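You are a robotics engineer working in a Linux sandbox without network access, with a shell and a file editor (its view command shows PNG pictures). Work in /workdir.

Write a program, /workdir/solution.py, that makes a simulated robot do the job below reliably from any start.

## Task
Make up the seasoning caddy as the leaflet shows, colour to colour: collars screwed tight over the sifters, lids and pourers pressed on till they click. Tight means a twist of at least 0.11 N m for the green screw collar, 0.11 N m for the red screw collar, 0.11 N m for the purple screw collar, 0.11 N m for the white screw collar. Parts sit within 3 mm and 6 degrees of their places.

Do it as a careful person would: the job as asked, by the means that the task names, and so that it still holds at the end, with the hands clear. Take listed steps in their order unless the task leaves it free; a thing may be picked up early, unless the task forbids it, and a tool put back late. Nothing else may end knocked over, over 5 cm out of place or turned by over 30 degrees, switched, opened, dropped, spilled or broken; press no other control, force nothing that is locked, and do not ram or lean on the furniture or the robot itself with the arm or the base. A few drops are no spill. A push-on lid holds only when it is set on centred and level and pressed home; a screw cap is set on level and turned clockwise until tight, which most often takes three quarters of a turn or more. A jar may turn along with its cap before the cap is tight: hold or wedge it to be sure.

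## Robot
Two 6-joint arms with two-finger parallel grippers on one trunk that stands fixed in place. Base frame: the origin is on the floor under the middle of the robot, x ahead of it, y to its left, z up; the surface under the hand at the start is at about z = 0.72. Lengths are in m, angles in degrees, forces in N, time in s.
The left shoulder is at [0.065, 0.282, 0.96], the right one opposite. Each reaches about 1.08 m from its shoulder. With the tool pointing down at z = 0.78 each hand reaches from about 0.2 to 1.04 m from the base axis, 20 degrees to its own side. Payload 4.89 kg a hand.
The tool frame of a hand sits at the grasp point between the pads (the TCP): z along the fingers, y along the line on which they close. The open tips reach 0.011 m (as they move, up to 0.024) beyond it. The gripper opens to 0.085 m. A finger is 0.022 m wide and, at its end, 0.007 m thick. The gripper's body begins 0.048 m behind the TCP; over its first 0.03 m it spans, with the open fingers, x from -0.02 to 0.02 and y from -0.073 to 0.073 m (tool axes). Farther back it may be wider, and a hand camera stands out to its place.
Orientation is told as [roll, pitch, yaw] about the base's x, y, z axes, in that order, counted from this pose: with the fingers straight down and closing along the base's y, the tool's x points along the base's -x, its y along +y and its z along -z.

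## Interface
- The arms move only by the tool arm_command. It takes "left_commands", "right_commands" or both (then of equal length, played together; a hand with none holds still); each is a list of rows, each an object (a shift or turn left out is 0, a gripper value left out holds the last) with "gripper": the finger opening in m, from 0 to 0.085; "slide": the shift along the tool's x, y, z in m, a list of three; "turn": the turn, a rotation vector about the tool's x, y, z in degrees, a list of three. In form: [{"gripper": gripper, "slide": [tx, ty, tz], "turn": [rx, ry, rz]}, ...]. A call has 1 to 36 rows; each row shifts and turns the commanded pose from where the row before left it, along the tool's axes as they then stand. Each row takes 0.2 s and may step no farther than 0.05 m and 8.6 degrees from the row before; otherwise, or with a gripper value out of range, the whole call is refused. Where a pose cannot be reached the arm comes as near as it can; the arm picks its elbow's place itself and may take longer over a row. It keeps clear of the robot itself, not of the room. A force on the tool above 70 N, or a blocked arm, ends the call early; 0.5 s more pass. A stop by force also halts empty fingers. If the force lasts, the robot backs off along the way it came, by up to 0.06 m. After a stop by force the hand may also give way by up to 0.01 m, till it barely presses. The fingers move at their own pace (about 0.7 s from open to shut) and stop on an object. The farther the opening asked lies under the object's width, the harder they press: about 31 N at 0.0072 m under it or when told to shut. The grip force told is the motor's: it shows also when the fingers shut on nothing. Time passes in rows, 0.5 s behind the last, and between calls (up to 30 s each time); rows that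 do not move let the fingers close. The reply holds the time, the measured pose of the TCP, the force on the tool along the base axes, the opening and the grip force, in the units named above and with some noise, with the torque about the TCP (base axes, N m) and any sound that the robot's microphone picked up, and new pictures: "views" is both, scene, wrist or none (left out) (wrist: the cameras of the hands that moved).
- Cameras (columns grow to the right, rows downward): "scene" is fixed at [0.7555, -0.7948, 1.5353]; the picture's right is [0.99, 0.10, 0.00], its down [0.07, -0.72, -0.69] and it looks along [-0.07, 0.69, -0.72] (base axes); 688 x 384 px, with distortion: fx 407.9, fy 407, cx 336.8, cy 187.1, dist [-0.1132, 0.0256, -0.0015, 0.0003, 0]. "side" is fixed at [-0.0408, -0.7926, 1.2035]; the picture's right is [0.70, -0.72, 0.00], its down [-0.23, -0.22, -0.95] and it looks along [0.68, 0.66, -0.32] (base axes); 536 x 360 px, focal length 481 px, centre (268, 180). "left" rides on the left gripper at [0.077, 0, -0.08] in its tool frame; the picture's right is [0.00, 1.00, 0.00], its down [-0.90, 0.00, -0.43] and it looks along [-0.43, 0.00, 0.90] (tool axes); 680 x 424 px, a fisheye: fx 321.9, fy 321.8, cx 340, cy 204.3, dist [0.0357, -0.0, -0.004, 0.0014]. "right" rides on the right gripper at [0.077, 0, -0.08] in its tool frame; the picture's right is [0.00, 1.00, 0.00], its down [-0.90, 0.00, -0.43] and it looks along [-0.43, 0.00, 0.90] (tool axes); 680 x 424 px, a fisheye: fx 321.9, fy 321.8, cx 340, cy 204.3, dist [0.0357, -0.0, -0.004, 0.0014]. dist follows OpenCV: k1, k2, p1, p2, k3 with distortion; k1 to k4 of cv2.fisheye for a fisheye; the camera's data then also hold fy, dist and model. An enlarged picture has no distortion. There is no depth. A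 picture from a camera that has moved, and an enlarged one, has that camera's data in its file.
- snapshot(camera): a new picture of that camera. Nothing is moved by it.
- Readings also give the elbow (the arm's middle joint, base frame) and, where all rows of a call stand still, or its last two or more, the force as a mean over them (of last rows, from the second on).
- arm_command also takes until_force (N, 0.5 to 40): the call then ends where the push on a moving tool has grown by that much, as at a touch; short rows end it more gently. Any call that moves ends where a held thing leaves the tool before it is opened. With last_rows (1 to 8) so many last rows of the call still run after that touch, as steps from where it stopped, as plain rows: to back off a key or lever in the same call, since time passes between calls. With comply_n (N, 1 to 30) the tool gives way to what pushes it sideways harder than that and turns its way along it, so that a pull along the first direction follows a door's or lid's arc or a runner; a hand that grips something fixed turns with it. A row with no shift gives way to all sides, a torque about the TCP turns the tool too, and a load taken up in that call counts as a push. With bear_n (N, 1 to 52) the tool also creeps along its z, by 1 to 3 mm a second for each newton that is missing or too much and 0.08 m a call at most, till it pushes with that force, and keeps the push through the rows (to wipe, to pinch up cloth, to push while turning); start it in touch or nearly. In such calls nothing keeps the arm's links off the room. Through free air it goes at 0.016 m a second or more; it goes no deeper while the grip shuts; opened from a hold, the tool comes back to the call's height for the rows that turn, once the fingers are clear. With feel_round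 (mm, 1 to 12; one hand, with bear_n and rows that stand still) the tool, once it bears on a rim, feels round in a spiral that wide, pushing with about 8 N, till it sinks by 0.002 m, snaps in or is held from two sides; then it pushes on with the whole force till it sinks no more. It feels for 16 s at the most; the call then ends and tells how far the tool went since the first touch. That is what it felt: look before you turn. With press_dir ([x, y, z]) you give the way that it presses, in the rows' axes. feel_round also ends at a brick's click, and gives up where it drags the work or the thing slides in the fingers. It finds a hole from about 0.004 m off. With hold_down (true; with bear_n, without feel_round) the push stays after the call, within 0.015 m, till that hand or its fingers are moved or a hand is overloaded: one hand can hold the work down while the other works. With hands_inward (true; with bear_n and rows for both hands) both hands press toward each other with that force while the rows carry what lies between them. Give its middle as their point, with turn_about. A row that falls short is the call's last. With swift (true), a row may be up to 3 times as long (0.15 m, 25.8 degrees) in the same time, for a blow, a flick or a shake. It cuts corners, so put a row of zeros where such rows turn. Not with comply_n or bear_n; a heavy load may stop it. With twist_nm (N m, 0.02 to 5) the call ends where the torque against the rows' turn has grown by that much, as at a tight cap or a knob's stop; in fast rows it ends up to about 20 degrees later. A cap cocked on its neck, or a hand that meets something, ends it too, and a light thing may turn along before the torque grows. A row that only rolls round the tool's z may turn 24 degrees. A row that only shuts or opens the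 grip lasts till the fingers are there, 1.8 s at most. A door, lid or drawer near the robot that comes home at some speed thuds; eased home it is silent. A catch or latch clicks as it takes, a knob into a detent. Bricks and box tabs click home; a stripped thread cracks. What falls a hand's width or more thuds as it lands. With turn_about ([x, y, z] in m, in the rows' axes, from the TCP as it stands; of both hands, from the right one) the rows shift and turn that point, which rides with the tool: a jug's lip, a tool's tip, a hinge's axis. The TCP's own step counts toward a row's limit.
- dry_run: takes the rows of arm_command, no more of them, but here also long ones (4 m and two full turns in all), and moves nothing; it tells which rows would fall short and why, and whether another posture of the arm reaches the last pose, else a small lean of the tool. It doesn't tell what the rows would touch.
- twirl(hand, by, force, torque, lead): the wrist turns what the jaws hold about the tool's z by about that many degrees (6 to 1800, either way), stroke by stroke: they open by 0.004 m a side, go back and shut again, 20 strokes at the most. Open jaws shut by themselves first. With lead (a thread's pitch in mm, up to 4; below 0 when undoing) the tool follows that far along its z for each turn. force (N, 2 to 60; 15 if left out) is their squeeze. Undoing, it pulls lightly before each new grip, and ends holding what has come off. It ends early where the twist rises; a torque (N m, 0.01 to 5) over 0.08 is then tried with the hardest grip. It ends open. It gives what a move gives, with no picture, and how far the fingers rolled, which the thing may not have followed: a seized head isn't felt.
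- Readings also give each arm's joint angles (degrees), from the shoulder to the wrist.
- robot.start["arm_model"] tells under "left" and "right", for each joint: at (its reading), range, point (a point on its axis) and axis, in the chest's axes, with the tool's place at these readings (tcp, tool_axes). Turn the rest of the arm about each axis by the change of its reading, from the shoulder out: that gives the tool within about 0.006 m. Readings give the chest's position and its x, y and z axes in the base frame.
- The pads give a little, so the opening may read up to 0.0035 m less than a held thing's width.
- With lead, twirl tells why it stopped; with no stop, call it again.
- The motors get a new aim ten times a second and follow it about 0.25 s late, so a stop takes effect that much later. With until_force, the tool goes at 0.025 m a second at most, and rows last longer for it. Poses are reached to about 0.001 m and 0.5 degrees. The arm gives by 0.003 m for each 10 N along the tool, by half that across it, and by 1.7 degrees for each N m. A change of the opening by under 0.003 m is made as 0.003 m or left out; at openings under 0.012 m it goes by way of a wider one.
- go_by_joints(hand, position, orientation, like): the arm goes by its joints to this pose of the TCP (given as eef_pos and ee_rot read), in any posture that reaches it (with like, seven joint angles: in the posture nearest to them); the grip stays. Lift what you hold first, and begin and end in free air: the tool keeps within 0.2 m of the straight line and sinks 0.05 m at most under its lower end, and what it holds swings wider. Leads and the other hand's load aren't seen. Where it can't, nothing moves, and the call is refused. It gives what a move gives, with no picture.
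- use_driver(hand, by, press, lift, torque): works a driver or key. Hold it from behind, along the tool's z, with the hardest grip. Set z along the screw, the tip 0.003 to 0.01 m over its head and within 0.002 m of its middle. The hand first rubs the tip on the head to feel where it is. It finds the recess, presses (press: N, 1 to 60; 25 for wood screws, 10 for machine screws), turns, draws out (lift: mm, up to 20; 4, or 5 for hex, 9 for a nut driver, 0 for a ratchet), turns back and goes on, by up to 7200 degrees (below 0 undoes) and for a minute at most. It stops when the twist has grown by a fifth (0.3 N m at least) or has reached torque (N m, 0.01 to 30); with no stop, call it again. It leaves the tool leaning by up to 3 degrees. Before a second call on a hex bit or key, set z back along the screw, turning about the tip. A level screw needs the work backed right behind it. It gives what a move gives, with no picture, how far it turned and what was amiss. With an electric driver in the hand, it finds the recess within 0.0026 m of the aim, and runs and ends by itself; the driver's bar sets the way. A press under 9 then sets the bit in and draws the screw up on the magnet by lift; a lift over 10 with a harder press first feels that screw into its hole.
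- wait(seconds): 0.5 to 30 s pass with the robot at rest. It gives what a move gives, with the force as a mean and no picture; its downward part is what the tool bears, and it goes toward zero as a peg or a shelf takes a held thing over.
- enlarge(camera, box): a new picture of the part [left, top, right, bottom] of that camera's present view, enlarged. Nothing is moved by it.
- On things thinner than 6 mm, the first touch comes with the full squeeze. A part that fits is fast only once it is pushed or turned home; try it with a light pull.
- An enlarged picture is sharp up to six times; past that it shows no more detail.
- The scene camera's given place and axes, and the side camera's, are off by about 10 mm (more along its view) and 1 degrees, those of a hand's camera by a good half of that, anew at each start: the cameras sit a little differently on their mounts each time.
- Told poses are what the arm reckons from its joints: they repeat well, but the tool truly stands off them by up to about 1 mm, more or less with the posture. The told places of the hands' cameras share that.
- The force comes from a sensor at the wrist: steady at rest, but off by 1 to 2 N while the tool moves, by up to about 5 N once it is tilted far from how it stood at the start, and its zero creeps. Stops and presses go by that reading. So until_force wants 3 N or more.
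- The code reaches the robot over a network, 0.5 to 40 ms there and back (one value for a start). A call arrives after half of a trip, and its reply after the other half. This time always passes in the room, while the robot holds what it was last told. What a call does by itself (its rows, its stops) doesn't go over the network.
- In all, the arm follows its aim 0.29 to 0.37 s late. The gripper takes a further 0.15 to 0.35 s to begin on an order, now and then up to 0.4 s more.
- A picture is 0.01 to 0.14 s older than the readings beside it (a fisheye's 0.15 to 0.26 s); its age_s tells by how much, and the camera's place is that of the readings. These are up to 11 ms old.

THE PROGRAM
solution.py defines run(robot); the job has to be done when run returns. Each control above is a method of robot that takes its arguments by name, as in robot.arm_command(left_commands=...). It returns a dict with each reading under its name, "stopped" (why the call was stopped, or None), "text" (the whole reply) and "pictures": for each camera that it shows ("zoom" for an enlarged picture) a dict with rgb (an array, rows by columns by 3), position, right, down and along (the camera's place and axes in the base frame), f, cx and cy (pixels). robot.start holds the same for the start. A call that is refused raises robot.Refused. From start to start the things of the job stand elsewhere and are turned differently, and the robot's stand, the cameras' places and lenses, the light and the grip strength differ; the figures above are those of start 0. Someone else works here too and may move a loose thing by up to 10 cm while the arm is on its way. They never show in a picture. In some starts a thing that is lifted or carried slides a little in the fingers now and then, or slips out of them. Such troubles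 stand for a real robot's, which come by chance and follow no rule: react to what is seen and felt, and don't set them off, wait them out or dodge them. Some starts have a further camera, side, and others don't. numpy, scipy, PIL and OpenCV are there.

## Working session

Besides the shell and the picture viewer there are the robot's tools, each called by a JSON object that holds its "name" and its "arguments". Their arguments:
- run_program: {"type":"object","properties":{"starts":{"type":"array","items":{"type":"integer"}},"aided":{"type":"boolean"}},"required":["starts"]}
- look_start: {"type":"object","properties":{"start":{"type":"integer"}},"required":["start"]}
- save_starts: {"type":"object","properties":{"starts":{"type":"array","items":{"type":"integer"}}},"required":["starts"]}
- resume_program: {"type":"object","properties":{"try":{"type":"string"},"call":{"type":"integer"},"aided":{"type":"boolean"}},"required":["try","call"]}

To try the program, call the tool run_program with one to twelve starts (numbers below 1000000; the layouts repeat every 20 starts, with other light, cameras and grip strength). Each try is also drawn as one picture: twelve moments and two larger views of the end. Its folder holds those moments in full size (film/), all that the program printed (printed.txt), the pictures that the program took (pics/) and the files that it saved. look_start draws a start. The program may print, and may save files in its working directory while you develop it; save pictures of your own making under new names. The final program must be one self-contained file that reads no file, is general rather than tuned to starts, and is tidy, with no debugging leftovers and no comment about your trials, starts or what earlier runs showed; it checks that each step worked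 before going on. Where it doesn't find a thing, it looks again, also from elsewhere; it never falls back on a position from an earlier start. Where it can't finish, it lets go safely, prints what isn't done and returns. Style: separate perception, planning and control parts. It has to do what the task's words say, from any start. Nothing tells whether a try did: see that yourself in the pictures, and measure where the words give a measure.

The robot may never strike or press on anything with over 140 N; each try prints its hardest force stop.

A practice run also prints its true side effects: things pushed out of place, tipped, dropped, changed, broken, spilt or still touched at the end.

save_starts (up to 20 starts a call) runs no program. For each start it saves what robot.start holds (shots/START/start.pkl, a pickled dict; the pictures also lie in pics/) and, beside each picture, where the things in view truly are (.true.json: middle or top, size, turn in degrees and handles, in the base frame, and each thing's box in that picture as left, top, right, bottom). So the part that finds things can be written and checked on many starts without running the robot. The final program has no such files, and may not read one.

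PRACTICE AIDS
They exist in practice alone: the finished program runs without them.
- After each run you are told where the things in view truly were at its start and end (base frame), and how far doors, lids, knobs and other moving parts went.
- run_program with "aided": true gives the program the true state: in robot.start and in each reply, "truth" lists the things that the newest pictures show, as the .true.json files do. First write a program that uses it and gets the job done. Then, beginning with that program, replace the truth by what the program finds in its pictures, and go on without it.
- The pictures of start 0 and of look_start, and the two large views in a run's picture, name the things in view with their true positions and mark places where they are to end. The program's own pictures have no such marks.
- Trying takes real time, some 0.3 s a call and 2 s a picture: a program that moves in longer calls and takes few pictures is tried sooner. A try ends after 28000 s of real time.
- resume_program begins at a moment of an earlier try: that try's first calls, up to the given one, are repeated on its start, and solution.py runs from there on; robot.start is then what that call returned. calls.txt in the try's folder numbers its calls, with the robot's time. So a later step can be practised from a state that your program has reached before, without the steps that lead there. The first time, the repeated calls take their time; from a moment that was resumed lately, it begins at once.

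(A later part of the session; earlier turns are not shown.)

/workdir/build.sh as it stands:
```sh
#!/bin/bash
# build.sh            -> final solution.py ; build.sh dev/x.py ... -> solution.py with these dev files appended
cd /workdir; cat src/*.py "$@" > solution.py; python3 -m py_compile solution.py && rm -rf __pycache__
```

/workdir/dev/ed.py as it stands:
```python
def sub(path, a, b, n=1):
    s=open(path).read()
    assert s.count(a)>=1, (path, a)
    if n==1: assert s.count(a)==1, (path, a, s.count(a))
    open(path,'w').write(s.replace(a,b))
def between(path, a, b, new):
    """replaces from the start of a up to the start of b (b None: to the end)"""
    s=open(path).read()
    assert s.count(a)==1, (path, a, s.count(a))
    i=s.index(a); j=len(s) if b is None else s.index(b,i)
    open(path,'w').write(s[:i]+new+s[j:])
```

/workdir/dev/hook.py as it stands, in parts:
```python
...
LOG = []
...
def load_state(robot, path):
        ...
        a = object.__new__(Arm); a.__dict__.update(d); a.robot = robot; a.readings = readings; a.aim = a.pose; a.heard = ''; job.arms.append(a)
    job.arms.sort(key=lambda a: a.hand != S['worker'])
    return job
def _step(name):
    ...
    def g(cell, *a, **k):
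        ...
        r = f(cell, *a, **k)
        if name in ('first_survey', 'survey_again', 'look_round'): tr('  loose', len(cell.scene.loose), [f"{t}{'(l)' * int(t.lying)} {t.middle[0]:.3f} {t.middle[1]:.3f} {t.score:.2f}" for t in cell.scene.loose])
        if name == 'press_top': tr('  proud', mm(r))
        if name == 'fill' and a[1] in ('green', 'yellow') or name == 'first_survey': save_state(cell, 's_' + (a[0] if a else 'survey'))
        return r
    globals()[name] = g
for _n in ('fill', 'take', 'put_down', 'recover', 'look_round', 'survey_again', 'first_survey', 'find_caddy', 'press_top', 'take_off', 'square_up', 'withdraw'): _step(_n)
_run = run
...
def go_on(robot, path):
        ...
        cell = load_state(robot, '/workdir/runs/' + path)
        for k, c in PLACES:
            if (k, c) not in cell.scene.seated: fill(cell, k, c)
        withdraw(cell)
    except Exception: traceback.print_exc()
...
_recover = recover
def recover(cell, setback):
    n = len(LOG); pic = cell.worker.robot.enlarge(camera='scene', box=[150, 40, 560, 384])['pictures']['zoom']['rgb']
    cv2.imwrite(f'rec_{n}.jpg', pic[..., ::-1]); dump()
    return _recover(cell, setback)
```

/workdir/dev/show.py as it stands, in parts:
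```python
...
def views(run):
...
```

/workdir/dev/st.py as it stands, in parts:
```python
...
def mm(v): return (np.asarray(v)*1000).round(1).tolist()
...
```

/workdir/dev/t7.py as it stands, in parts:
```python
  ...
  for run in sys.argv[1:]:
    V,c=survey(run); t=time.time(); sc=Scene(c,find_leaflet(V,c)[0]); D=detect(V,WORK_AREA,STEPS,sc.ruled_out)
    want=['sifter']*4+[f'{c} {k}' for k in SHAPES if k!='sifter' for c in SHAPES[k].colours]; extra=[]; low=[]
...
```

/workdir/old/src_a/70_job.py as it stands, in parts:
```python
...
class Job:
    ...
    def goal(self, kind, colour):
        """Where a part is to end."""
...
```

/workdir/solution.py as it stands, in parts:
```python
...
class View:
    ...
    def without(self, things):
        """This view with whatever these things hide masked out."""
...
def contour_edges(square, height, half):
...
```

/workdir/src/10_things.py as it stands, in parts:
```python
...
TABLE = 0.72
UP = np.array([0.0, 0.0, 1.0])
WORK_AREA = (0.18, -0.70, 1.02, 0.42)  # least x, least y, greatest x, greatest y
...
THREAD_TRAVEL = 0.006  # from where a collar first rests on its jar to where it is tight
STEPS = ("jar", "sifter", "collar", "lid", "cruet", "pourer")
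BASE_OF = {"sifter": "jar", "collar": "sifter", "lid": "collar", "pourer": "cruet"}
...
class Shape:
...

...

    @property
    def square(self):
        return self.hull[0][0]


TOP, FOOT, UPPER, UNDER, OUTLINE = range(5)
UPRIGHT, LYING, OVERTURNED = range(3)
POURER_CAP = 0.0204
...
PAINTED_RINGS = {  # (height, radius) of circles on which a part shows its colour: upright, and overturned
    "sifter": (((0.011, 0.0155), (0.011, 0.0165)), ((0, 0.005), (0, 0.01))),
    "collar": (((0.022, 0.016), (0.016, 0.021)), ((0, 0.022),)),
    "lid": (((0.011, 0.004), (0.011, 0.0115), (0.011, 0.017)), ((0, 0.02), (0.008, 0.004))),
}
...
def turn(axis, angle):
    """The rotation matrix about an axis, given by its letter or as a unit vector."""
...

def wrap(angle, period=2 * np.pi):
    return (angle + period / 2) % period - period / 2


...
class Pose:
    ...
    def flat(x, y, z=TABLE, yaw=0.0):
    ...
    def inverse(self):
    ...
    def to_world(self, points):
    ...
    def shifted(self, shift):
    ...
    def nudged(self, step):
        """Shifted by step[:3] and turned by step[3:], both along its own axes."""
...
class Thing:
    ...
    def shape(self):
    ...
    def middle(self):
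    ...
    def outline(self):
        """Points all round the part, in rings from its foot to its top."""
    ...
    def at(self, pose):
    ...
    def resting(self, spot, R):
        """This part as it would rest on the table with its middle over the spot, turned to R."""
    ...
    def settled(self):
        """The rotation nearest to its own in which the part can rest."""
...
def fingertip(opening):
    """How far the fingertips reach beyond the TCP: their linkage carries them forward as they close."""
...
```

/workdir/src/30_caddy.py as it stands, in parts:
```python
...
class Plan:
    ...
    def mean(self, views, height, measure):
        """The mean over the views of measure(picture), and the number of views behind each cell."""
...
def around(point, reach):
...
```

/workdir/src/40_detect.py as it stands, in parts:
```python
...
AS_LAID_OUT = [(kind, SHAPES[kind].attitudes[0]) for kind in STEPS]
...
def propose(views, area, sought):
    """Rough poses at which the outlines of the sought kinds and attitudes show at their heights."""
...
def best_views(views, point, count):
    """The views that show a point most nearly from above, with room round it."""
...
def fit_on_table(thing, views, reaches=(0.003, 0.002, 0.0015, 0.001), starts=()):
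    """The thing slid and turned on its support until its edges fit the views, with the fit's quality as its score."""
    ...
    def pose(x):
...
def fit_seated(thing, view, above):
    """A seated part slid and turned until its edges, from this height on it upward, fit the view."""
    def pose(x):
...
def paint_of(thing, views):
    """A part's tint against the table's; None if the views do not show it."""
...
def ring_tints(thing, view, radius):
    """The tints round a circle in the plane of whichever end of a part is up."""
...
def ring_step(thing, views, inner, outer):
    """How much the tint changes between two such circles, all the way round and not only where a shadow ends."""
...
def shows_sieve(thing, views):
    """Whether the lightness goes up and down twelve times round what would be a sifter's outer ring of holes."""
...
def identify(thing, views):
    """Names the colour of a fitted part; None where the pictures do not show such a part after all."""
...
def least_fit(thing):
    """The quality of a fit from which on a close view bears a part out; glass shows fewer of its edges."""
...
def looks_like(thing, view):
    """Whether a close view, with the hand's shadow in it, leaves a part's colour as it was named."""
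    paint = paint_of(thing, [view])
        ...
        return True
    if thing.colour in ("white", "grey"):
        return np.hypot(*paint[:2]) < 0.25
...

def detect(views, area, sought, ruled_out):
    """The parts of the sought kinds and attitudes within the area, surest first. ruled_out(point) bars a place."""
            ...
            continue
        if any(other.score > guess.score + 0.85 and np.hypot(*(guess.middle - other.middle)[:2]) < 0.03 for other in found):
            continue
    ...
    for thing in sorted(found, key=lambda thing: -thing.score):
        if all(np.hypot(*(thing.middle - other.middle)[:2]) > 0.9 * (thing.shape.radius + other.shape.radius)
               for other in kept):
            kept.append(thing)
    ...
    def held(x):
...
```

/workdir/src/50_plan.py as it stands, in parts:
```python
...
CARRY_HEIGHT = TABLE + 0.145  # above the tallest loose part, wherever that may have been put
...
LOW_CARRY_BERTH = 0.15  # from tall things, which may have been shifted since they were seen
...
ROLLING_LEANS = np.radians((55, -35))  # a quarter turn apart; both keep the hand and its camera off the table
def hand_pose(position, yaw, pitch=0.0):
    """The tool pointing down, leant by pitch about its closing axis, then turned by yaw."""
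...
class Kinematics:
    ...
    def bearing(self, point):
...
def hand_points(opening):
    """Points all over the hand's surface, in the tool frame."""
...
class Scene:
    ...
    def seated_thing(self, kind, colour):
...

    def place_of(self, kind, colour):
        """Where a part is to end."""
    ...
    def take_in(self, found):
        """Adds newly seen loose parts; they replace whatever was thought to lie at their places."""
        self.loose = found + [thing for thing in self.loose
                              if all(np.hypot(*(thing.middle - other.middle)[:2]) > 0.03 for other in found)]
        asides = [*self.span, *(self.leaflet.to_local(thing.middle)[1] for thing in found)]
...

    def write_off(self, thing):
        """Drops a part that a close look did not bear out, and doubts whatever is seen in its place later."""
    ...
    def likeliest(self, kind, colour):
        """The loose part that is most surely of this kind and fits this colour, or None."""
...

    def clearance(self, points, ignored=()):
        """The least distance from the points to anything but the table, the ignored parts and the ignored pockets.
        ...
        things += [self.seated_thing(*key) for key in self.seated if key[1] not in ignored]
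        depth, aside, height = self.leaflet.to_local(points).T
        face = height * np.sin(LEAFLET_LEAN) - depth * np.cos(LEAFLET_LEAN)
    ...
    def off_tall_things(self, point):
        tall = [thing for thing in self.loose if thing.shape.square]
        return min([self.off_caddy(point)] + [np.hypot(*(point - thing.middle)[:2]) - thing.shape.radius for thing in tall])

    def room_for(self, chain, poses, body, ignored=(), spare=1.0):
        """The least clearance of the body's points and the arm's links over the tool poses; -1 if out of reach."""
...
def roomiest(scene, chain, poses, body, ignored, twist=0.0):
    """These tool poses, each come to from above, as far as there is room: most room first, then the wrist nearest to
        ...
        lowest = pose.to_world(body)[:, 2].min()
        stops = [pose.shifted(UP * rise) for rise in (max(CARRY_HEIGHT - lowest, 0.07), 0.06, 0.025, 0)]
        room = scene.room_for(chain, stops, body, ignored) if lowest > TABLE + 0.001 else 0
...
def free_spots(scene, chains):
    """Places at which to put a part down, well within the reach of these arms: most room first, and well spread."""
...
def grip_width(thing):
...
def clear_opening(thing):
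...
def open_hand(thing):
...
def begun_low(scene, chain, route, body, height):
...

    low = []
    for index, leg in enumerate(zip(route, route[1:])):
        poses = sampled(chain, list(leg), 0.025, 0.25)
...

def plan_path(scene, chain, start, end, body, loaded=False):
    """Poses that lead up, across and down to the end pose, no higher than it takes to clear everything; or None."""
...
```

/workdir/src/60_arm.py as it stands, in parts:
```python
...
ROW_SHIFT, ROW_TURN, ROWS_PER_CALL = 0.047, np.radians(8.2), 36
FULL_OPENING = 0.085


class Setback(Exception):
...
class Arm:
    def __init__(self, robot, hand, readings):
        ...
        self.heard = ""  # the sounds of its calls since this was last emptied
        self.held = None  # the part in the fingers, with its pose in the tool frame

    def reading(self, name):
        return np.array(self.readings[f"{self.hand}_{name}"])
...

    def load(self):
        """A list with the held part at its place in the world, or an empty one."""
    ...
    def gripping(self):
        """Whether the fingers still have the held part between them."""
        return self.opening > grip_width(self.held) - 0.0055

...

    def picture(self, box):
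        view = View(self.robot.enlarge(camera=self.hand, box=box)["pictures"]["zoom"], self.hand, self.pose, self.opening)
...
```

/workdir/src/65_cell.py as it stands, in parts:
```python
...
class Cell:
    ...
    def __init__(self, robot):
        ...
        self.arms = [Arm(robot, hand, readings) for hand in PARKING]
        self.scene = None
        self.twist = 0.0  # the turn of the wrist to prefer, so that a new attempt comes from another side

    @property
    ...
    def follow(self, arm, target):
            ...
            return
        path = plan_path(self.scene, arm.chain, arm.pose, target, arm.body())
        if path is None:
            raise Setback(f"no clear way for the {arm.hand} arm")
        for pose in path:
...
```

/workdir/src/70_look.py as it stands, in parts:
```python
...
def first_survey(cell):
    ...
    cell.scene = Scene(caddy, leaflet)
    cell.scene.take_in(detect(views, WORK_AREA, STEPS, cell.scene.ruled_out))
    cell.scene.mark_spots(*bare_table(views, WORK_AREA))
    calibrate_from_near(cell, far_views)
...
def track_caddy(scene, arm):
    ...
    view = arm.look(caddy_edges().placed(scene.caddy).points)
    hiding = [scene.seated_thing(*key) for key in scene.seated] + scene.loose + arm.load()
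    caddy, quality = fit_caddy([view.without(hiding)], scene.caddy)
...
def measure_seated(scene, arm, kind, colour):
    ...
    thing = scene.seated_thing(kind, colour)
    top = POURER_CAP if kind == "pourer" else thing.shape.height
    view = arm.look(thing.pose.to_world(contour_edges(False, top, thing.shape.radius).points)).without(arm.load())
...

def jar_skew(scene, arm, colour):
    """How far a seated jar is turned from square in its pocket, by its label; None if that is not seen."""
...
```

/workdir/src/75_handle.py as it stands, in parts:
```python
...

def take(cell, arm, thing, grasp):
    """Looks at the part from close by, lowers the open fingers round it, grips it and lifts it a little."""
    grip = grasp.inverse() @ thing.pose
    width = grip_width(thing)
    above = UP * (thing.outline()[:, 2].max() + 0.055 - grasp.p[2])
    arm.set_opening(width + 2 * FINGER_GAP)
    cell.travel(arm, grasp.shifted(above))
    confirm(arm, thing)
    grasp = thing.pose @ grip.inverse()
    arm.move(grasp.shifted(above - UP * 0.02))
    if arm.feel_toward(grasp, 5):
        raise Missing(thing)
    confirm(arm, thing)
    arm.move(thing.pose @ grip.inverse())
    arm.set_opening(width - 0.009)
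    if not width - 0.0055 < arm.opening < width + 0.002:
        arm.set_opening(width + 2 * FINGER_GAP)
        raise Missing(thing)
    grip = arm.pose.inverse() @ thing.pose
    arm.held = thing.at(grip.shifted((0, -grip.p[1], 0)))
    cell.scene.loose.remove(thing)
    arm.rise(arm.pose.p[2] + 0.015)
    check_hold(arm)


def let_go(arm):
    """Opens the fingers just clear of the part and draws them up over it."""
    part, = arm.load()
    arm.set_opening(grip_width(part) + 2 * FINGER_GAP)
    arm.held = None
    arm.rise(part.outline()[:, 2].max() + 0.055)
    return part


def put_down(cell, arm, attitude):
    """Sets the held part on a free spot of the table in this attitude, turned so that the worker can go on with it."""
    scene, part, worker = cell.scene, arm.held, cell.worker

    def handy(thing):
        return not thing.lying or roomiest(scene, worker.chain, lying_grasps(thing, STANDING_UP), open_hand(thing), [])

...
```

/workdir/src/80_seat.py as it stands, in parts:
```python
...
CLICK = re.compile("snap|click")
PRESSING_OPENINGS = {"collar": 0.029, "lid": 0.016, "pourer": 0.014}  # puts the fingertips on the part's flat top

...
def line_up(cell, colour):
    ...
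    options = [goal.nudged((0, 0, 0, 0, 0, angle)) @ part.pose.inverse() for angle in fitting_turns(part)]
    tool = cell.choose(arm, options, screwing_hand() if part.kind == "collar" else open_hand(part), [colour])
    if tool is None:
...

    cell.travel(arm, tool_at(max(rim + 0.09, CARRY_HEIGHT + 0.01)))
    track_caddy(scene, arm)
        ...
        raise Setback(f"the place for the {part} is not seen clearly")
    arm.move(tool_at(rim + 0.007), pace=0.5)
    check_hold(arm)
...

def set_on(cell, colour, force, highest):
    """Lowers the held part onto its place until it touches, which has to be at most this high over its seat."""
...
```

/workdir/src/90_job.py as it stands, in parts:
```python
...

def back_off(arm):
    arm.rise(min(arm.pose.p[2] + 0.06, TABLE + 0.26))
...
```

```bash
cd /workdir; export PYTHONPATH=$PYTHONPATH:dev; python3 - <<'EOF'
from ed import *
f='src/50_plan.py'
between(f,'    low = []\n','def plan_path(','''    def safe(pose):
        return (scene.off_tall_things(pose.p) > LOW_CARRY_BERTH
                and scene.room_for(chain, [lowered(pose)], body, spare=0.4) > 0.008)

    if not safe(route[0]):
        return route
    for count in range(1, len(route)):
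        leg = sampled(chain, route[count - 1:count + 1], 0.025, 0.25)
        reached = list(itertools.takewhile(safe, leg))
        if len(reached) < len(leg):
            return [*map(lowered, route[:count] + reached[-1:]), *reached[-1:], *route[count:]]
    return [*map(lowered, route)]


''')
between(f,'    def clearance(','        depth, aside, height','''    def clearance(self, points, target=None):
        """The least distance from the points to anything but the table and the parts that stand at the target point.

        What stands to the sides of the job's things is not known, so the table is taken to rise there like a bank.
        """
        things = [thing for thing in self.loose + self.seated_things()
                  if target is None or level_gap(thing.middle, target) > 0.01]
''')
sub(f,'''    def place_of(self''','''    def seated_things(self):
        return [self.seated_thing(*place) for place in self.seated]

    def place_of(self''')
sub(f,'def room_for(self, chain, poses, body, ignored=(), spare=1.0):','def room_for(self, chain, poses, body, target=None, spare=1.0):')
sub(f,'ignored','target',0)
sub(f,'max(CARRY_HEIGHT - lowest, 0.07)','max(CARRY_HEIGHT + 0.01 - lowest, 0.07)')
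sub(f,'''        self.loose = found + [thing for thing in self.loose
                              if all(np.hypot(*(thing.middle - other.middle)[:2]) > 0.03 for other in found)]''',
'''        self.loose = found + [thing for thing in self.loose
                              if all(level_gap(thing.middle, other.middle) > 0.03 for other in found)]''')
sub(f,'np.hypot(*(point - thing.middle)[:2])','level_gap(point, thing.middle)')
sub(f,'''    def write_off(self''','''    def loosen(self, kind, colour):
        """Counts a part that sits badly in its place as loose again."""
        self.loose.append(self.seated_thing(kind, colour))
        self.loose[-1].score = 2.0
        del self.seated[kind, colour]

    def write_off(self''')
f='src/10_things.py'
sub(f,'''def wrap(angle''','''def level_gap(a, b):
    """The distance between two points as seen from above."""
    return np.hypot(a[0] - b[0], a[1] - b[1])


def wrap(angle''')
f='src/40_detect.py'
sub(f,'np.hypot(*(guess.middle - other.middle)[:2])','level_gap(guess.middle, other.middle)')
sub(f,'''        if all(np.hypot(*(thing.middle - other.middle)[:2]) > 0.9 * (thing.shape.radius + other.shape.radius)
               for other in kept):''','''        if all(level_gap(thing.middle, other.middle) > 0.9 * (thing.shape.radius + other.shape.radius) for other in kept):''')

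f='src/60_arm.py'
sub(f,'''        self.held = None  # the part in the fingers, with its pose in the tool frame
''','''        self.held = None  # the part in the fingers, with its pose in the tool frame
        self.held_width = 0.0
''')
sub(f,'return self.opening > grip_width(self.held) - 0.0055','return self.opening > self.held_width - 0.0055')
sub(f,'''    def picture(self''','''    def close_on(self, thing):
        """Grips a part, which has to stop the fingers at its width."""
        self.held_width = grip_width(thing)
        self.set_opening(self.held_width - 0.009)
        if not self.gripping() or self.opening > self.held_width + 0.002:
            self.set_opening(clear_opening(thing))
            raise Missing(thing)
        grip = self.pose.inverse() @ thing.pose
        self.held = thing.at(grip.shifted((0, -grip.p[1], 0)))

    def release(self):
        """Opens the fingers just clear of the held part, and returns that as it stands in the world."""
        part, = self.load()
        self.set_opening(clear_opening(part))
        self.held = None
        return part

    def rise_over(self, thing):
        self.rise(thing.outline()[:, 2].max() + HOVER)

    def picture(self''')
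sub(f,'FULL_OPENING = 0.085\n','FULL_OPENING = 0.085\nHOVER = 0.055  # over a part: clear of it, and near enough for a good look\n')

f='src/65_cell.py'
sub(f,'''        self.scene = None
''','''        self.scene = None
        self.done = set()  # the places, as (kind, colour), whose parts have been fastened and checked
''')
sub(f,'''        path = plan_path(self.scene, arm.chain, arm.pose, target, arm.body())
        if path is None:
''','''        path = arm.held and plan_path(self.scene, arm.chain, arm.pose, target, arm.body(), loaded=True)
        if not (path and arm.can_follow(path)):
            path = plan_path(self.scene, arm.chain, arm.pose, target, arm.body())
        if path is None:
''')
sub(f,'ignored','target',0)
sub(f,'def choose(self, arm, poses, body, target):','def choose(self, arm, poses, body, target=None):')

f='src/70_look.py'
sub(f,'''detect(views, WORK_AREA, STEPS, cell.scene.ruled_out))
    cell.scene.mark''','''detect(views, WORK_AREA, AS_LAID_OUT, cell.scene.ruled_out))
    cell.scene.mark''')
sub(f,'STEPS, cell','ANY_WAY_UP, cell',0)
sub(f,'[scene.seated_thing(*key) for key in scene.seated] + scene.loose','scene.seated_things() + scene.loose')

f='src/75_handle.py'
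between(f,'def take(',None,'''def take(cell, arm, thing, grasp):
    """Looks at the part from close by, lowers the open fingers round it, grips it and lifts it a little."""
    grip = grasp.inverse() @ thing.pose
    above = UP * (thing.outline()[:, 2].max() + HOVER - grasp.p[2])
    arm.set_opening(clear_opening(thing))
    cell.travel(arm, grasp.shifted(above))
    confirm(arm, thing)
    grasp = thing.pose @ grip.inverse()
    arm.move(grasp.shifted(above - UP * 0.02))
    if arm.feel_toward(grasp, 5):
        raise Missing(thing)
    confirm(arm, thing)
    arm.move(thing.pose @ grip.inverse())
    arm.close_on(thing)
    cell.scene.loose.remove(thing)
    arm.rise(arm.pose.p[2] + 0.015)
    check_hold(arm)


def put_down(cell, arm, pitch=0.0):
    """Sets the held part on a free spot of the table, pitched by this much and so that the worker can go on with it."""
    scene, part, worker = cell.scene, arm.held, cell.worker
    attitude = part.at(arm.pose.nudged((0, 0, 0, 0, pitch, 0)) @ part.pose).settled()

    def handy(thing):
        if thing.attitude == UPRIGHT or thing.attitude not in thing.shape.attitudes:
            return True
        return any(roomiest(scene, worker.chain, grasps[::3], open_hand(thing), None) for grasps, _ in rolling_grasps(thing))

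    for spot in free_spots(scene, {arm.chain, worker.chain}):
        rests = [part.resting(spot, turn("z", angle) @ attitude) for angle in np.radians(np.arange(0, 360, 20))]
        tool = cell.choose(arm, [rest.pose @ part.pose.inverse() for rest in rests if handy(rest)], open_hand(part))
        if tool:
            break
    else:
        raise Setback(f"no room to put the {part} down")
    rest = tool @ part.pose
    cell.travel(arm, tool.shifted(UP * 0.04))
    if seen_in_hand(arm):
        tool = rest @ part.pose.inverse()
    arm.move(tool.shifted(UP * 0.02))
    arm.feel_toward(tool.shifted(-UP * 0.004), 4, row=0.003)
    if not arm.gripping() or arm.pose.p[2] > tool.p[2] + 0.015:
        raise Setback(f"the {part} did not come down on the table")
    part = part.resting(arm.release().middle[:2], rest.R)
    scene.take_in([part])
    arm.rise_over(part)
    if part.attitude not in part.shape.attitudes:
        look_round(cell, part.middle)


def bring(cell, thing):
    """Moves a part a step nearer to standing where the worker can take it from straight above."""
    ways = ways_to_bring(thing)
    near, far = sorted(cell.arms, key=lambda arm: level_gap(arm.chain.base, thing.middle))
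    for arm, chosen in ((near, ways[:3]), (far, ways[:3]), (near, ways[3:]), (far, ways[3:])):
        for grasps, pitch in chosen:
            grasp = cell.choose(arm, grasps, open_hand(thing), thing.middle)
            if grasp:
                take(cell, arm, thing, grasp)
                put_down(cell, arm, pitch)
                return
    raise Missing(thing)


def pick_up(cell, kind, colour):
    """Ends with the part for this place held upright in the worker's hand."""
    for _ in range(6):
        thing = find(cell, kind, colour)
        grasps = standing_grasps(thing, 0) if thing.attitude == UPRIGHT else []
        grasp = cell.choose(cell.worker, grasps, open_hand(thing), thing.middle)
        if grasp:
            take(cell, cell.worker, thing, grasp)
            return
        bring(cell, thing)
    raise Setback(f"the {thing} cannot be brought within reach")


''')

f='src/80_seat.py'
sub(f,'''PRESSING_OPENINGS = {''','''LANDINGS = {  # the force of the first touch in its place, and how high over its seat a part may stand then
    "jar": (6, 0.004), "cruet": (6, 0.004), "sifter": (4, 0.002), "collar": (4, THREAD_TRAVEL + 0.003),
    "lid": (4, 0.0035), "pourer": (4, 0.008)}
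PRESSING_OPENINGS = {''')
sub(f,'else open_hand(part), [colour])','else open_hand(part), goal.p)')
between(f,'    cell.travel(arm, tool_at(max(rim + 0.09','    arm.move(tool_at(rim + 0.007)','''    cell.travel(arm, tool_at(max(rim + HOVER, CARRY_HEIGHT + 0.005)))
    track_caddy(scene, arm)
    arm.move(tool_at(rim + HOVER))
    check_hold(arm)
    if part.kind in BASE_OF and not measure_seated(scene, arm, BASE_OF[part.kind], colour):
        cell.done.discard((BASE_OF[part.kind], colour))
        raise BadHold(f"the place for the {part} is not seen clearly")
''')
between(f,'def set_on(',None,'''def set_on(cell, colour):
    """Lowers the held part onto its place, presses it if it is to click, and lets go of it."""
    arm, scene = cell.worker, cell.scene
    kind = arm.held.kind
    force, highest = LANDINGS[kind]
    end = line_up(cell, colour)
    arm.heard = ""
    touched = arm.feel_toward(end.shifted(-UP * 0.004), force, row=0.002)
    if not (touched and arm.gripping() and arm.pose.p[2] - end.p[2] < highest):
        raise Setback(f"the {arm.held} did not go into its place")
    scene.seat(kind, colour, arm.load()[0].pose)
    if kind in ("lid", "pourer"):
        arm.feel_toward(arm.aim.shifted(-UP * 0.013), 15, row=0.001)
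    part = arm.release()
    if kind != "collar":
        arm.rise_over(part)


def over_seated(cell, kind, colour, body, twist):
    """A tool pose with which to come down on the middle of a seated part's top."""
    thing = cell.scene.seated_thing(kind, colour)
    top = thing.pose.p + UP * (thing.length + fingertip(0.02))
    poses = [hand_pose(top, yaw) for yaw in np.radians(np.arange(0, 360, 20))]
    ranked = roomiest(cell.scene, cell.worker.chain, poses, body, top, twist)
    if not ranked:
        raise Setback(f"no room over the {thing}")
    return ranked[0]


def hover_over(cell, kind, colour, twist):
    arm = cell.worker
    cell.travel(arm, over_seated(cell, kind, colour, arm.body(), twist).shifted(UP * 0.07))
    track_caddy(cell.scene, arm)


def check_seated(cell, kind, colour):
    """Makes sure by eye that a part is in its place, from other sides too if the first look does not show it."""
    for twist in (None, *np.radians((80, -80, 0))):
        if twist is not None:
            hover_over(cell, kind, colour, twist)
        if measure_seated(cell.scene, cell.worker, kind, colour):
            return
    thing = cell.scene.seated_thing(kind, colour)
    del cell.scene.seated[kind, colour]
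    raise Missing(thing)


def press_top(cell, kind, colour, force):
    """Presses on a seated part with the fingertips. Returns how far its top stands above where it should."""
    arm = cell.worker
    opening = PRESSING_OPENINGS[kind]
    tool = over_seated(cell, kind, colour, hand_points(opening), arm.twist)
    tool = tool.shifted(UP * (fingertip(opening) - fingertip(0.02)))
    arm.set_opening(opening)
    arm.move(tool.shifted(UP * (arm.pose.p[2] - tool.p[2])))
    arm.move(tool.shifted(UP * 0.014))
    if not arm.feel_toward(tool.shifted(-UP * 0.005), 4, row=0.002):
        raise Setback(f"the {colour} {kind} is not under the fingers")
    if force > 4:
        arm.feel_toward(tool.shifted(-UP * 0.022), force, row=0.001)
    proud = arm.pose.p[2] - tool.p[2]
    arm.rise(tool.p[2] + 0.05)
    return proud


def press_home(cell, kind, colour):
    """Presses a lid or pourer harder, with the fingertips, if it has not clicked yet."""
    arm = cell.worker
    check_seated(cell, kind, colour)
    if not CLICK.search(arm.heard):
        proud = press_top(cell, kind, colour, PRESSING_FORCE)
        if not CLICK.search(arm.heard) and proud > 0.0005:
            cell.scene.loosen(kind, colour)
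            raise Setback(f"the {colour} {kind} did not click")


def round_collar(cell, colour, raised):
    """Brings the open fingers down round a seated collar, upright and with room to screw. Returns the collar."""
    arm = cell.worker
    collar = cell.scene.seated_thing("collar", colour)
    collar.pose = collar.pose.shifted(UP * raised)
    grasps = roomiest(cell.scene, arm.chain, standing_grasps(collar, 0), screwing_hand(), collar.middle, arm.twist)
    if not grasps:
        raise Setback(f"no room for the fingers round the {collar}")
    arm.set_opening(clear_opening(collar))
    arm.move(grasps[0].shifted(UP * (arm.pose.p[2] - grasps[0].p[2])))
    if arm.feel_toward(grasps[0], 5):
        raise Setback(f"the fingers do not go round the {collar}")
    return collar


def square_up(cell, colour):
    """Turns a jar back by its collar where tightening has left it askew in its pocket."""
    arm = cell.worker
    for _ in range(3):
        skew = jar_skew(cell.scene, arm, colour)
        if skew is None or abs(skew) < np.radians(2):
            return
        arm.close_on(round_collar(cell, colour, 0.0))
        arm.move(Pose(arm.aim.p, turn("z", -skew) @ arm.aim.R), pace=0.1)
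        arm.rise_over(arm.release())


def screw_tight(cell, kind, colour):
    """Screws a collar down until the twist is reached and it sits at full depth; else unscrews it for a fresh start."""
    arm = cell.worker
    proud = THREAD_TRAVEL
    for _ in range(3):
        collar = round_collar(cell, colour, proud)
        tight = arm.twirl(1260, TIGHTENING_TORQUE)
        arm.rise_over(collar)
        proud = press_top(cell, kind, colour, 4)
        if tight and proud < 0.0015:
            check_seated(cell, kind, colour)
            square_up(cell, colour)
            return
    round_collar(cell, colour, proud)
    arm.twirl(-1080, 4 * TIGHTENING_TORQUE)
    arm.set_opening(TWIRL_OPENING)
    cell.scene.loosen(kind, colour)
    raise Setback(f"the {colour} collar did not screw down")


FINISHING = {"jar": check_seated, "sifter": check_seated, "collar": screw_tight,
             "lid": press_home, "cruet": check_seated, "pourer": press_home}


''')
f='src/50_plan.py'
between(f,'    def loosen(','    def write_off','''    def seat(self, kind, colour, pose):
        """Notes a part as standing level in its place, at this pose as seen from above."""
        seat = Pose.flat(*pose.p[:2], self.place_of(kind, colour).p[2], pose.yaw)
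        self.seated[kind, colour] = self.caddy.inverse() @ seat

    def loosen(self, kind, colour):
        """Counts a part that may sit badly in its place as a loose one that rests there."""
        thing = self.seated_thing(kind, colour)
        self.loose.append(Thing(kind, thing.colour, thing.pose.shifted(UP * THREAD_TRAVEL * (kind == "collar")), 2.0))
        del self.seated[kind, colour]

''')
f='src/60_arm.py'
sub(f,'''    def load(self):''','''    @property
    def twist(self):
        """How far the wrist is turned from straight."""
        return self.pose.yaw - self.chain.bearing(self.pose.p)

    def load(self):''')
f='src/90_job.py'
between(f,'def back_off(',None,'''def recover(cell, setback, kind, colour):
    """Frees the hands where need be, and gets what is known of the scene in line with what is there."""
    scene, doubtful = cell.scene, []
    if isinstance(setback, Missing):
        scene.write_off(setback.thing)
        doubtful.append(setback.thing.middle)
    for arm in cell.arms:
        if arm.held and not arm.gripping():
            part = arm.release()
            doubtful.append(part.middle)
            if part.kind == kind and level_gap(part.middle, scene.place_of(kind, colour).p) < 0.005:
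                scene.seat(kind, colour, part.pose)
                scene.loosen(kind, colour)
    if isinstance(setback, CaddyMoved):
        find_caddy(cell)
    for arm in cell.arms:
        ready = arm is cell.worker and arm.held and arm.held.kind == kind and arm.held.pose.R[2, 2] < -0.97
        if arm.held and (isinstance(setback, BadHold) or not ready):
            put_down(cell, arm)
    for point in doubtful:
        look_round(cell, point)


def work_on(cell, kind, colour):
    """Takes the part for a place from wherever it has got to until it is fast there."""
    if (kind, colour) in cell.scene.seated:
        hover_over(cell, kind, colour, cell.twist)
    else:
        if cell.worker.held is None:
            pick_up(cell, kind, colour)
        set_on(cell, colour)
    FINISHING[kind](cell, kind, colour)
    cell.done.add((kind, colour))


def still_to_do(cell):
    return [place for place in PLACES if place not in cell.done]


def assemble(cell):
    """Works on the first place that is not done, again and again; each place gets so many attempts."""
    twists = {place: list(ATTEMPT_TWISTS) for place in PLACES}
    setback = None
    while still_to_do(cell):
        place = still_to_do(cell)[0]
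        if not twists[place]:
            raise Stuck(f"every attempt at the {place[1]} place's {place[0]} has failed")
        cell.twist = twists[place].pop(0)
        try:
            if setback:
                recover(cell, setback, *place)
            work_on(cell, *place)
            setback = None
        except Setback as trouble:
            setback = trouble
            print(f"Trying again: {setback}.")


def empty_hand(cell, arm):
    """Puts down what an arm still holds: on a free spot, or failing that on whatever is under it."""
    try:
        if arm.held and arm.gripping():
            put_down(cell, arm)
    except Setback:
        for part in arm.load():
            arm.feel_toward(arm.aim.shifted(UP * (TABLE - part.outline()[:, 2].min())), 4)
    if arm.held:
        arm.release()


def withdraw(cell):
    """Takes both hands out of the way, empty."""
    for arm in cell.arms:
        try:
            empty_hand(cell, arm)
            cell.park(arm)
        except (Setback, arm.robot.Refused) as trouble:
            print(f"The {arm.hand} arm could not withdraw: {trouble}.")


def run(robot):
    cell = Cell(robot)
    try:
        first_survey(cell)
        assemble(cell)
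    except (Stuck, Setback, robot.Refused) as trouble:
        print(f"Giving up: {trouble}.")
    withdraw(cell)
    left = ", ".join(f"{kind} ({colour})" for kind, colour in still_to_do(cell))
    print(f"Not done: {left}." if left else "The caddy is made up.")
''')
f='src/70_look.py'
between(f,'    top = POURER_CAP if kind','def jar_skew','''    top = thing.pose.to_world(contour_edges(False, thing.length, thing.shape.radius).points)
    view = arm.look(top).without(arm.load())
    fitted = fit_seated(thing, view, above=-1 if kind in ("lid", "pourer") else thing.length - 0.007)
    seen = fitted.score > least_fit(thing) and bool(arm.held or looks_like(fitted, view) or kind != "sifter")
    if seen:
        scene.seat(kind, colour, fitted.pose)
    return seen


''')
f='src/40_detect.py'
sub(f,'''    if thing.colour in ("white", "grey"):''','''    if thing.kind == "sifter" and thing.attitude == UPRIGHT:
        return shows_sieve(thing, [view])
    if thing.colour in ("white", "grey"):''')
sub(f,'leaves a part\'s colour as it was named','leaves a part\'s colour or holes as they were seen before')
f='dev/hook.py'
sub(f,"if name == 'fill' and a[1] in ('green', 'yellow')","if name == 'work_on' and a[1] in ('green', 'yellow')")
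sub(f,"('fill', 'take', 'put_down', 'recover', 'look_round', 'survey_again', 'first_survey', 'find_caddy', 'press_top', 'take_off', 'square_up', 'withdraw')","('work_on', 'take', 'put_down', 'recover', 'look_round', 'survey_again', 'first_survey', 'find_caddy', 'press_top', 'hover_over', 'square_up', 'withdraw')")
sub(f,"{'(l)' * int(t.lying)}","{('','(l)','(o)')[t.attitude]}")
sub(f,'''        for k, c in PLACES:
            if (k, c) not in cell.scene.seated: fill(cell, k, c)
''','''        assemble(cell)
''')
sub(f,"def recover(cell, setback):","def recover(cell, setback, *a):")
sub(f,"return _recover(cell, setback)","return _recover(cell, setback, *a)")
sub(f,"    job.arms.sort(key","    job.__dict__.setdefault('done', set(job.scene.seated))\n    job.arms.sort(key")
sub('dev/t7.py','WORK_AREA,STEPS','WORK_AREA,AS_LAID_OUT')
EOF
./build.sh dev/hook.py; python3 -m pyflakes solution.py 2>&1 | head; cat dev/e8.py; grep -n "upright_grasps\|\.lying\|STANDING_UP\|let_go" src/*.py
```

```text
python3.13: No module named pyflakes
PLACES[:] = [p for p in PLACES if p[0] in ('cruet', 'pourer')]
```

```bash
cd /workdir; export PYTHONPATH=$PYTHONPATH:dev
cat > dev/lr.py <<'EOF'
# lr.py RUN,first,count,x,y ...: hypotheses near a point in some views, and what detect says
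from st import *
A=('up','ly','ov')
for spec in sys.argv[1:]:
    run,a,n,x,y=spec.split(','); L,get=views('runs/'+run); V=[get(i) for i in range(int(a),int(a)+int(n))]; p=np.array([float(x),float(y),TABLE])
    t0=time.time(); D=detect(V,around(p,.17),ANY_WAY_UP,lambda p:False)
    print(spec,round(time.time()-t0,1),[f"{d}/{A[d.attitude]} {d.middle[0]:.3f} {d.middle[1]:.3f} {d.score:.2f}" for d in D])
    for g in propose(V,around(p,.08),ANY_WAY_UP):
        if level_gap(g.middle,p)>.015: continue
        S=best_views(V,g.middle,5)
        if not S: continue
        t=fit_on_table(g,S); q=np.median([fit_on_table(t,[v],(0.002,0.0015,0.001)).score for v in S[:3]]); P=paint_of(t,S)
        if t.score>.3: print('   ',t.kind,A[t.attitude],mm(t.middle)[:2],'g %.2f fit %.2f q %.2f'%(g.score,t.score,q),identify(t,S),None if P is None else P.astype(float).round(2),'' if t.attitude==LYING or t.kind not in PAINTED_RINGS else 'steps %.2f %.2f'%(ring_step(t,S,.016,.0195),ring_step(t,S,.004,.022)))
EOF
python3 dev/lr.py 023_start20,169,3,0.435,0.077 023_start23,59,3,0.444,-0.059
cat > dev/t13.py <<'EOF'
from st import *
for run in sorted(glob.glob('runs/023_*')):
    L,get=views(run); out=[]
    for i,e in enumerate(L):
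        for k,p,R in e.get('fit',[]):
            if k=='sifter' and e['tag'] in('confirm','measure_seated'):
                t=Thing(k,'grey',Pose(p,R)); v=get(i)
                w=abs(np.fft.rfft(ring_tints(t,v,.0115)[:,2]))/28
                out.append(f"{e['tag'][0]}{w[12]/(0.003+np.sqrt((w[[7,8,9,15,16,17]]**2).mean())):.0f}")
    print(run,' '.join(out))
EOF
python3 dev/t13.py
```

```text
023_start20,169,3,0.435,0.077 6.1 ['green lid/ov 0.435 0.077 1.30']
    sifter up [434.6, 76.3] g 0.71 fit 0.88 q 0.87 None [-0.47  0.21 -0.71] steps 0.35 0.20
    sifter ov [434.0, 74.5] g 0.44 fit 0.40 q 0.44 None [-0.39  0.17 -0.4 ] steps 0.20 0.23
    collar up [440.2, 76.7] g 0.42 fit 0.31 q 0.32 None [-0.39  0.16 -0.43] steps 0.13 0.30
    lid up [435.9, 75.2] g 0.59 fit 0.42 q 0.42 None [-0.45  0.2  -0.5 ] steps 0.19 0.21
    lid ov [434.8, 76.6] g 0.55 fit 0.73 q 0.74 green [-0.43  0.19 -0.28] steps 0.36 0.20
023_start23,59,3,0.444,-0.059 13.0 ['sifter/up 0.332 0.099 1.56', 'purple lid/up 0.449 -0.011 1.35', 'sifter/ov 0.443 -0.059 1.21', 'green jar/up 0.579 -0.018 0.82', 'red jar/up 0.574 -0.185 0.81']
    sifter up [445.3, -60.1] g 0.46 fit 0.39 q 0.73 None [ 0.01 -0.   -0.3 ] steps 0.03 0.21
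    sifter ov [443.4, -59.2] g 0.58 fit 0.60 q 0.64 grey [0. 0. 0.] steps 0.00 0.24
    lid ov [445.2, -59.5] g 0.38 fit 0.31 q 0.48 None [ 0.01  0.   -0.13] steps 0.04 0.22
runs/023_start20 c9 c12 m10 c10 c12 m11 c10 c11 c10 c10 m10 c11 c11 c10 c9 m11 m4 m5 m6 m6
runs/023_start21 c10 c16 c9 c10 m11 c9 c10 m10 c9 c9 m10 c9 c10 m9 m4 m5 m6 m6
runs/023_start22 c10 c9 m10 c10 c11 m9 c10 c10 m10 c9 c10 m10 m7 m6 m7 m6
runs/023_start23 c9 c11 c10 c11 c9 c10 m9 c9 c9 m10 c9 c10 m10
runs/023_start24 c11 c11 m10 c10 c11 m10 c9 c9 m9 c9 c9 m9 m4 m7 m6 m6
runs/023_start25 c9 c10 m10 c10 c10 m10 c8 c12 c10 c11 m10 c10 c17 c9 c10 m9 m7 m7 m5 m7
runs/023_start26 c9 c10 m9 c9 c10 m9 c12 c14 c9 c9 m9
runs/023_start27 c8 c9 m9 c9 c9 m9 c9 c10 c9 c10
runs/023_start28 c9 c8 m9 c8 c10 m9 c10 c11 c9 c9 m8 c10 c12 c9 c9 m8 m5 m5 m5 m5
runs/023_start29 c10 c9 m10 c10 c9 m9 c10 c14 c10 c11 m10 c12 c13 c9 c10 m9 m4 m6 m5 m6
runs/023_start30 c10 c9 c10 c9 m9 c10 c12 m10 c9 c12 m9
runs/023_start31 
```

```bash
cd /workdir; export PYTHONPATH=$PYTHONPATH:dev; cat > dev/e9.py <<'EOF'
def twin(t): return t.at(t.pose @ Pose(UP * t.length, turn('y', np.pi)))
def nearest(cell, kind, colour, point):
    c = [t for t in cell.scene.loose if t.kind == kind and t.colour == colour and level_gap(t.middle, point) < 0.15]
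    return min(c, key=lambda t: level_gap(t.middle, point), default=None)
def grab(cell, thing, ways):
    for grasps, lean in ways:
        for arm in sorted(cell.arms, key=lambda arm: level_gap(arm.chain.base, thing.middle)):
            g = cell.choose(arm, grasps, open_hand(thing), thing.middle)
            if g:
                take(cell, arm, thing, g); return arm, lean
    raise Setback('no roll grasp')
def seen(cell, thing, note):
    old = cell.scene.loose[0]
    if old in cell.scene.loose: cell.scene.loose.remove(old)
    n = len(LOG); look_round(cell, old.middle); new = nearest(cell, thing.kind, thing.colour, old.middle)
    print(note, str(thing), 'pics', n, old.middle[:2].round(3), 'want', old.attitude, 'got', new and (new.attitude, mm(new.middle - old.middle)[:2], round(float(new.score), 2)))
    if new is None: cell.scene.loose.insert(0, old); return old
    return new
def upset(cell, thing):
    if thing.kind == 'sifter':
        arm, lean = grab(cell, thing, [(standing_grasps(thing, ROLLING_LEANS[0]), ROLLING_LEANS[0])])
        for spot in free_spots(cell.scene, {arm.chain, cell.worker.chain}):
            g = cell.choose(arm, [hand_pose((*spot, TABLE + 0.085), yaw, np.radians(-70)) for yaw in np.radians(np.arange(0, 360, 20))], open_hand(thing))
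            if g: break
        cell.travel(arm, g); part = arm.release(); arm.rise(arm.pose.p[2] + 0.05)
        cell.scene.take_in([part.resting(part.middle[:2], turn('y', np.pi))])
        return seen(cell, thing, 'dropped')
    arm, lean = grab(cell, thing, [(standing_grasps(thing, l), l) for l in ROLLING_LEANS])
    put_down(cell, arm, -np.sign(lean) * np.pi / 2); thing = seen(cell, thing, 'on edge')
    if thing.attitude == LYING:
        arm, lean = grab(cell, thing, rolling_grasps(twin(thing)))
        put_down(cell, arm, -np.sign(lean) * np.pi / 2); thing = seen(cell, thing, 'overturned')
    return thing
def assemble(cell):
    for kind, colour in (('sifter', 'grey'), ('lid', 'green'), ('collar', 'white'), ('lid', 'white'), ('collar', 'purple'))[:3] if int(cell.scene.caddy.p[0] * 1e4) % 2 else (('sifter', 'grey'), ('lid', 'white'), ('collar', 'purple')):
        try:
            thing = upset(cell, cell.scene.likeliest(kind, colour))
            for _ in range(4):
                if thing.attitude == UPRIGHT: break
                bring(cell, thing)
                thing = nearest(cell, kind, colour, cell.scene.loose[0].middle) if kind == 'sifter' else cell.scene.loose[0]
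                print(' brought', str(thing), thing and thing.attitude)
            cell.scene.loose.remove(thing); cell.scene.loose.insert(0, thing); seen(cell, thing, 'end')
        except Exception as e:
            print('FAILED', kind, repr(e), traceback.format_exc().splitlines()[-5:-2:2])
            try: recover(cell, e, 'jar', 'white')
            except Exception as e: print('FAILED again', repr(e)); break
    cell.done.update(PLACES)
EOF
./build.sh dev/hook.py dev/e9.py; python3 -c "import solution"
```

```text
(no output)
```

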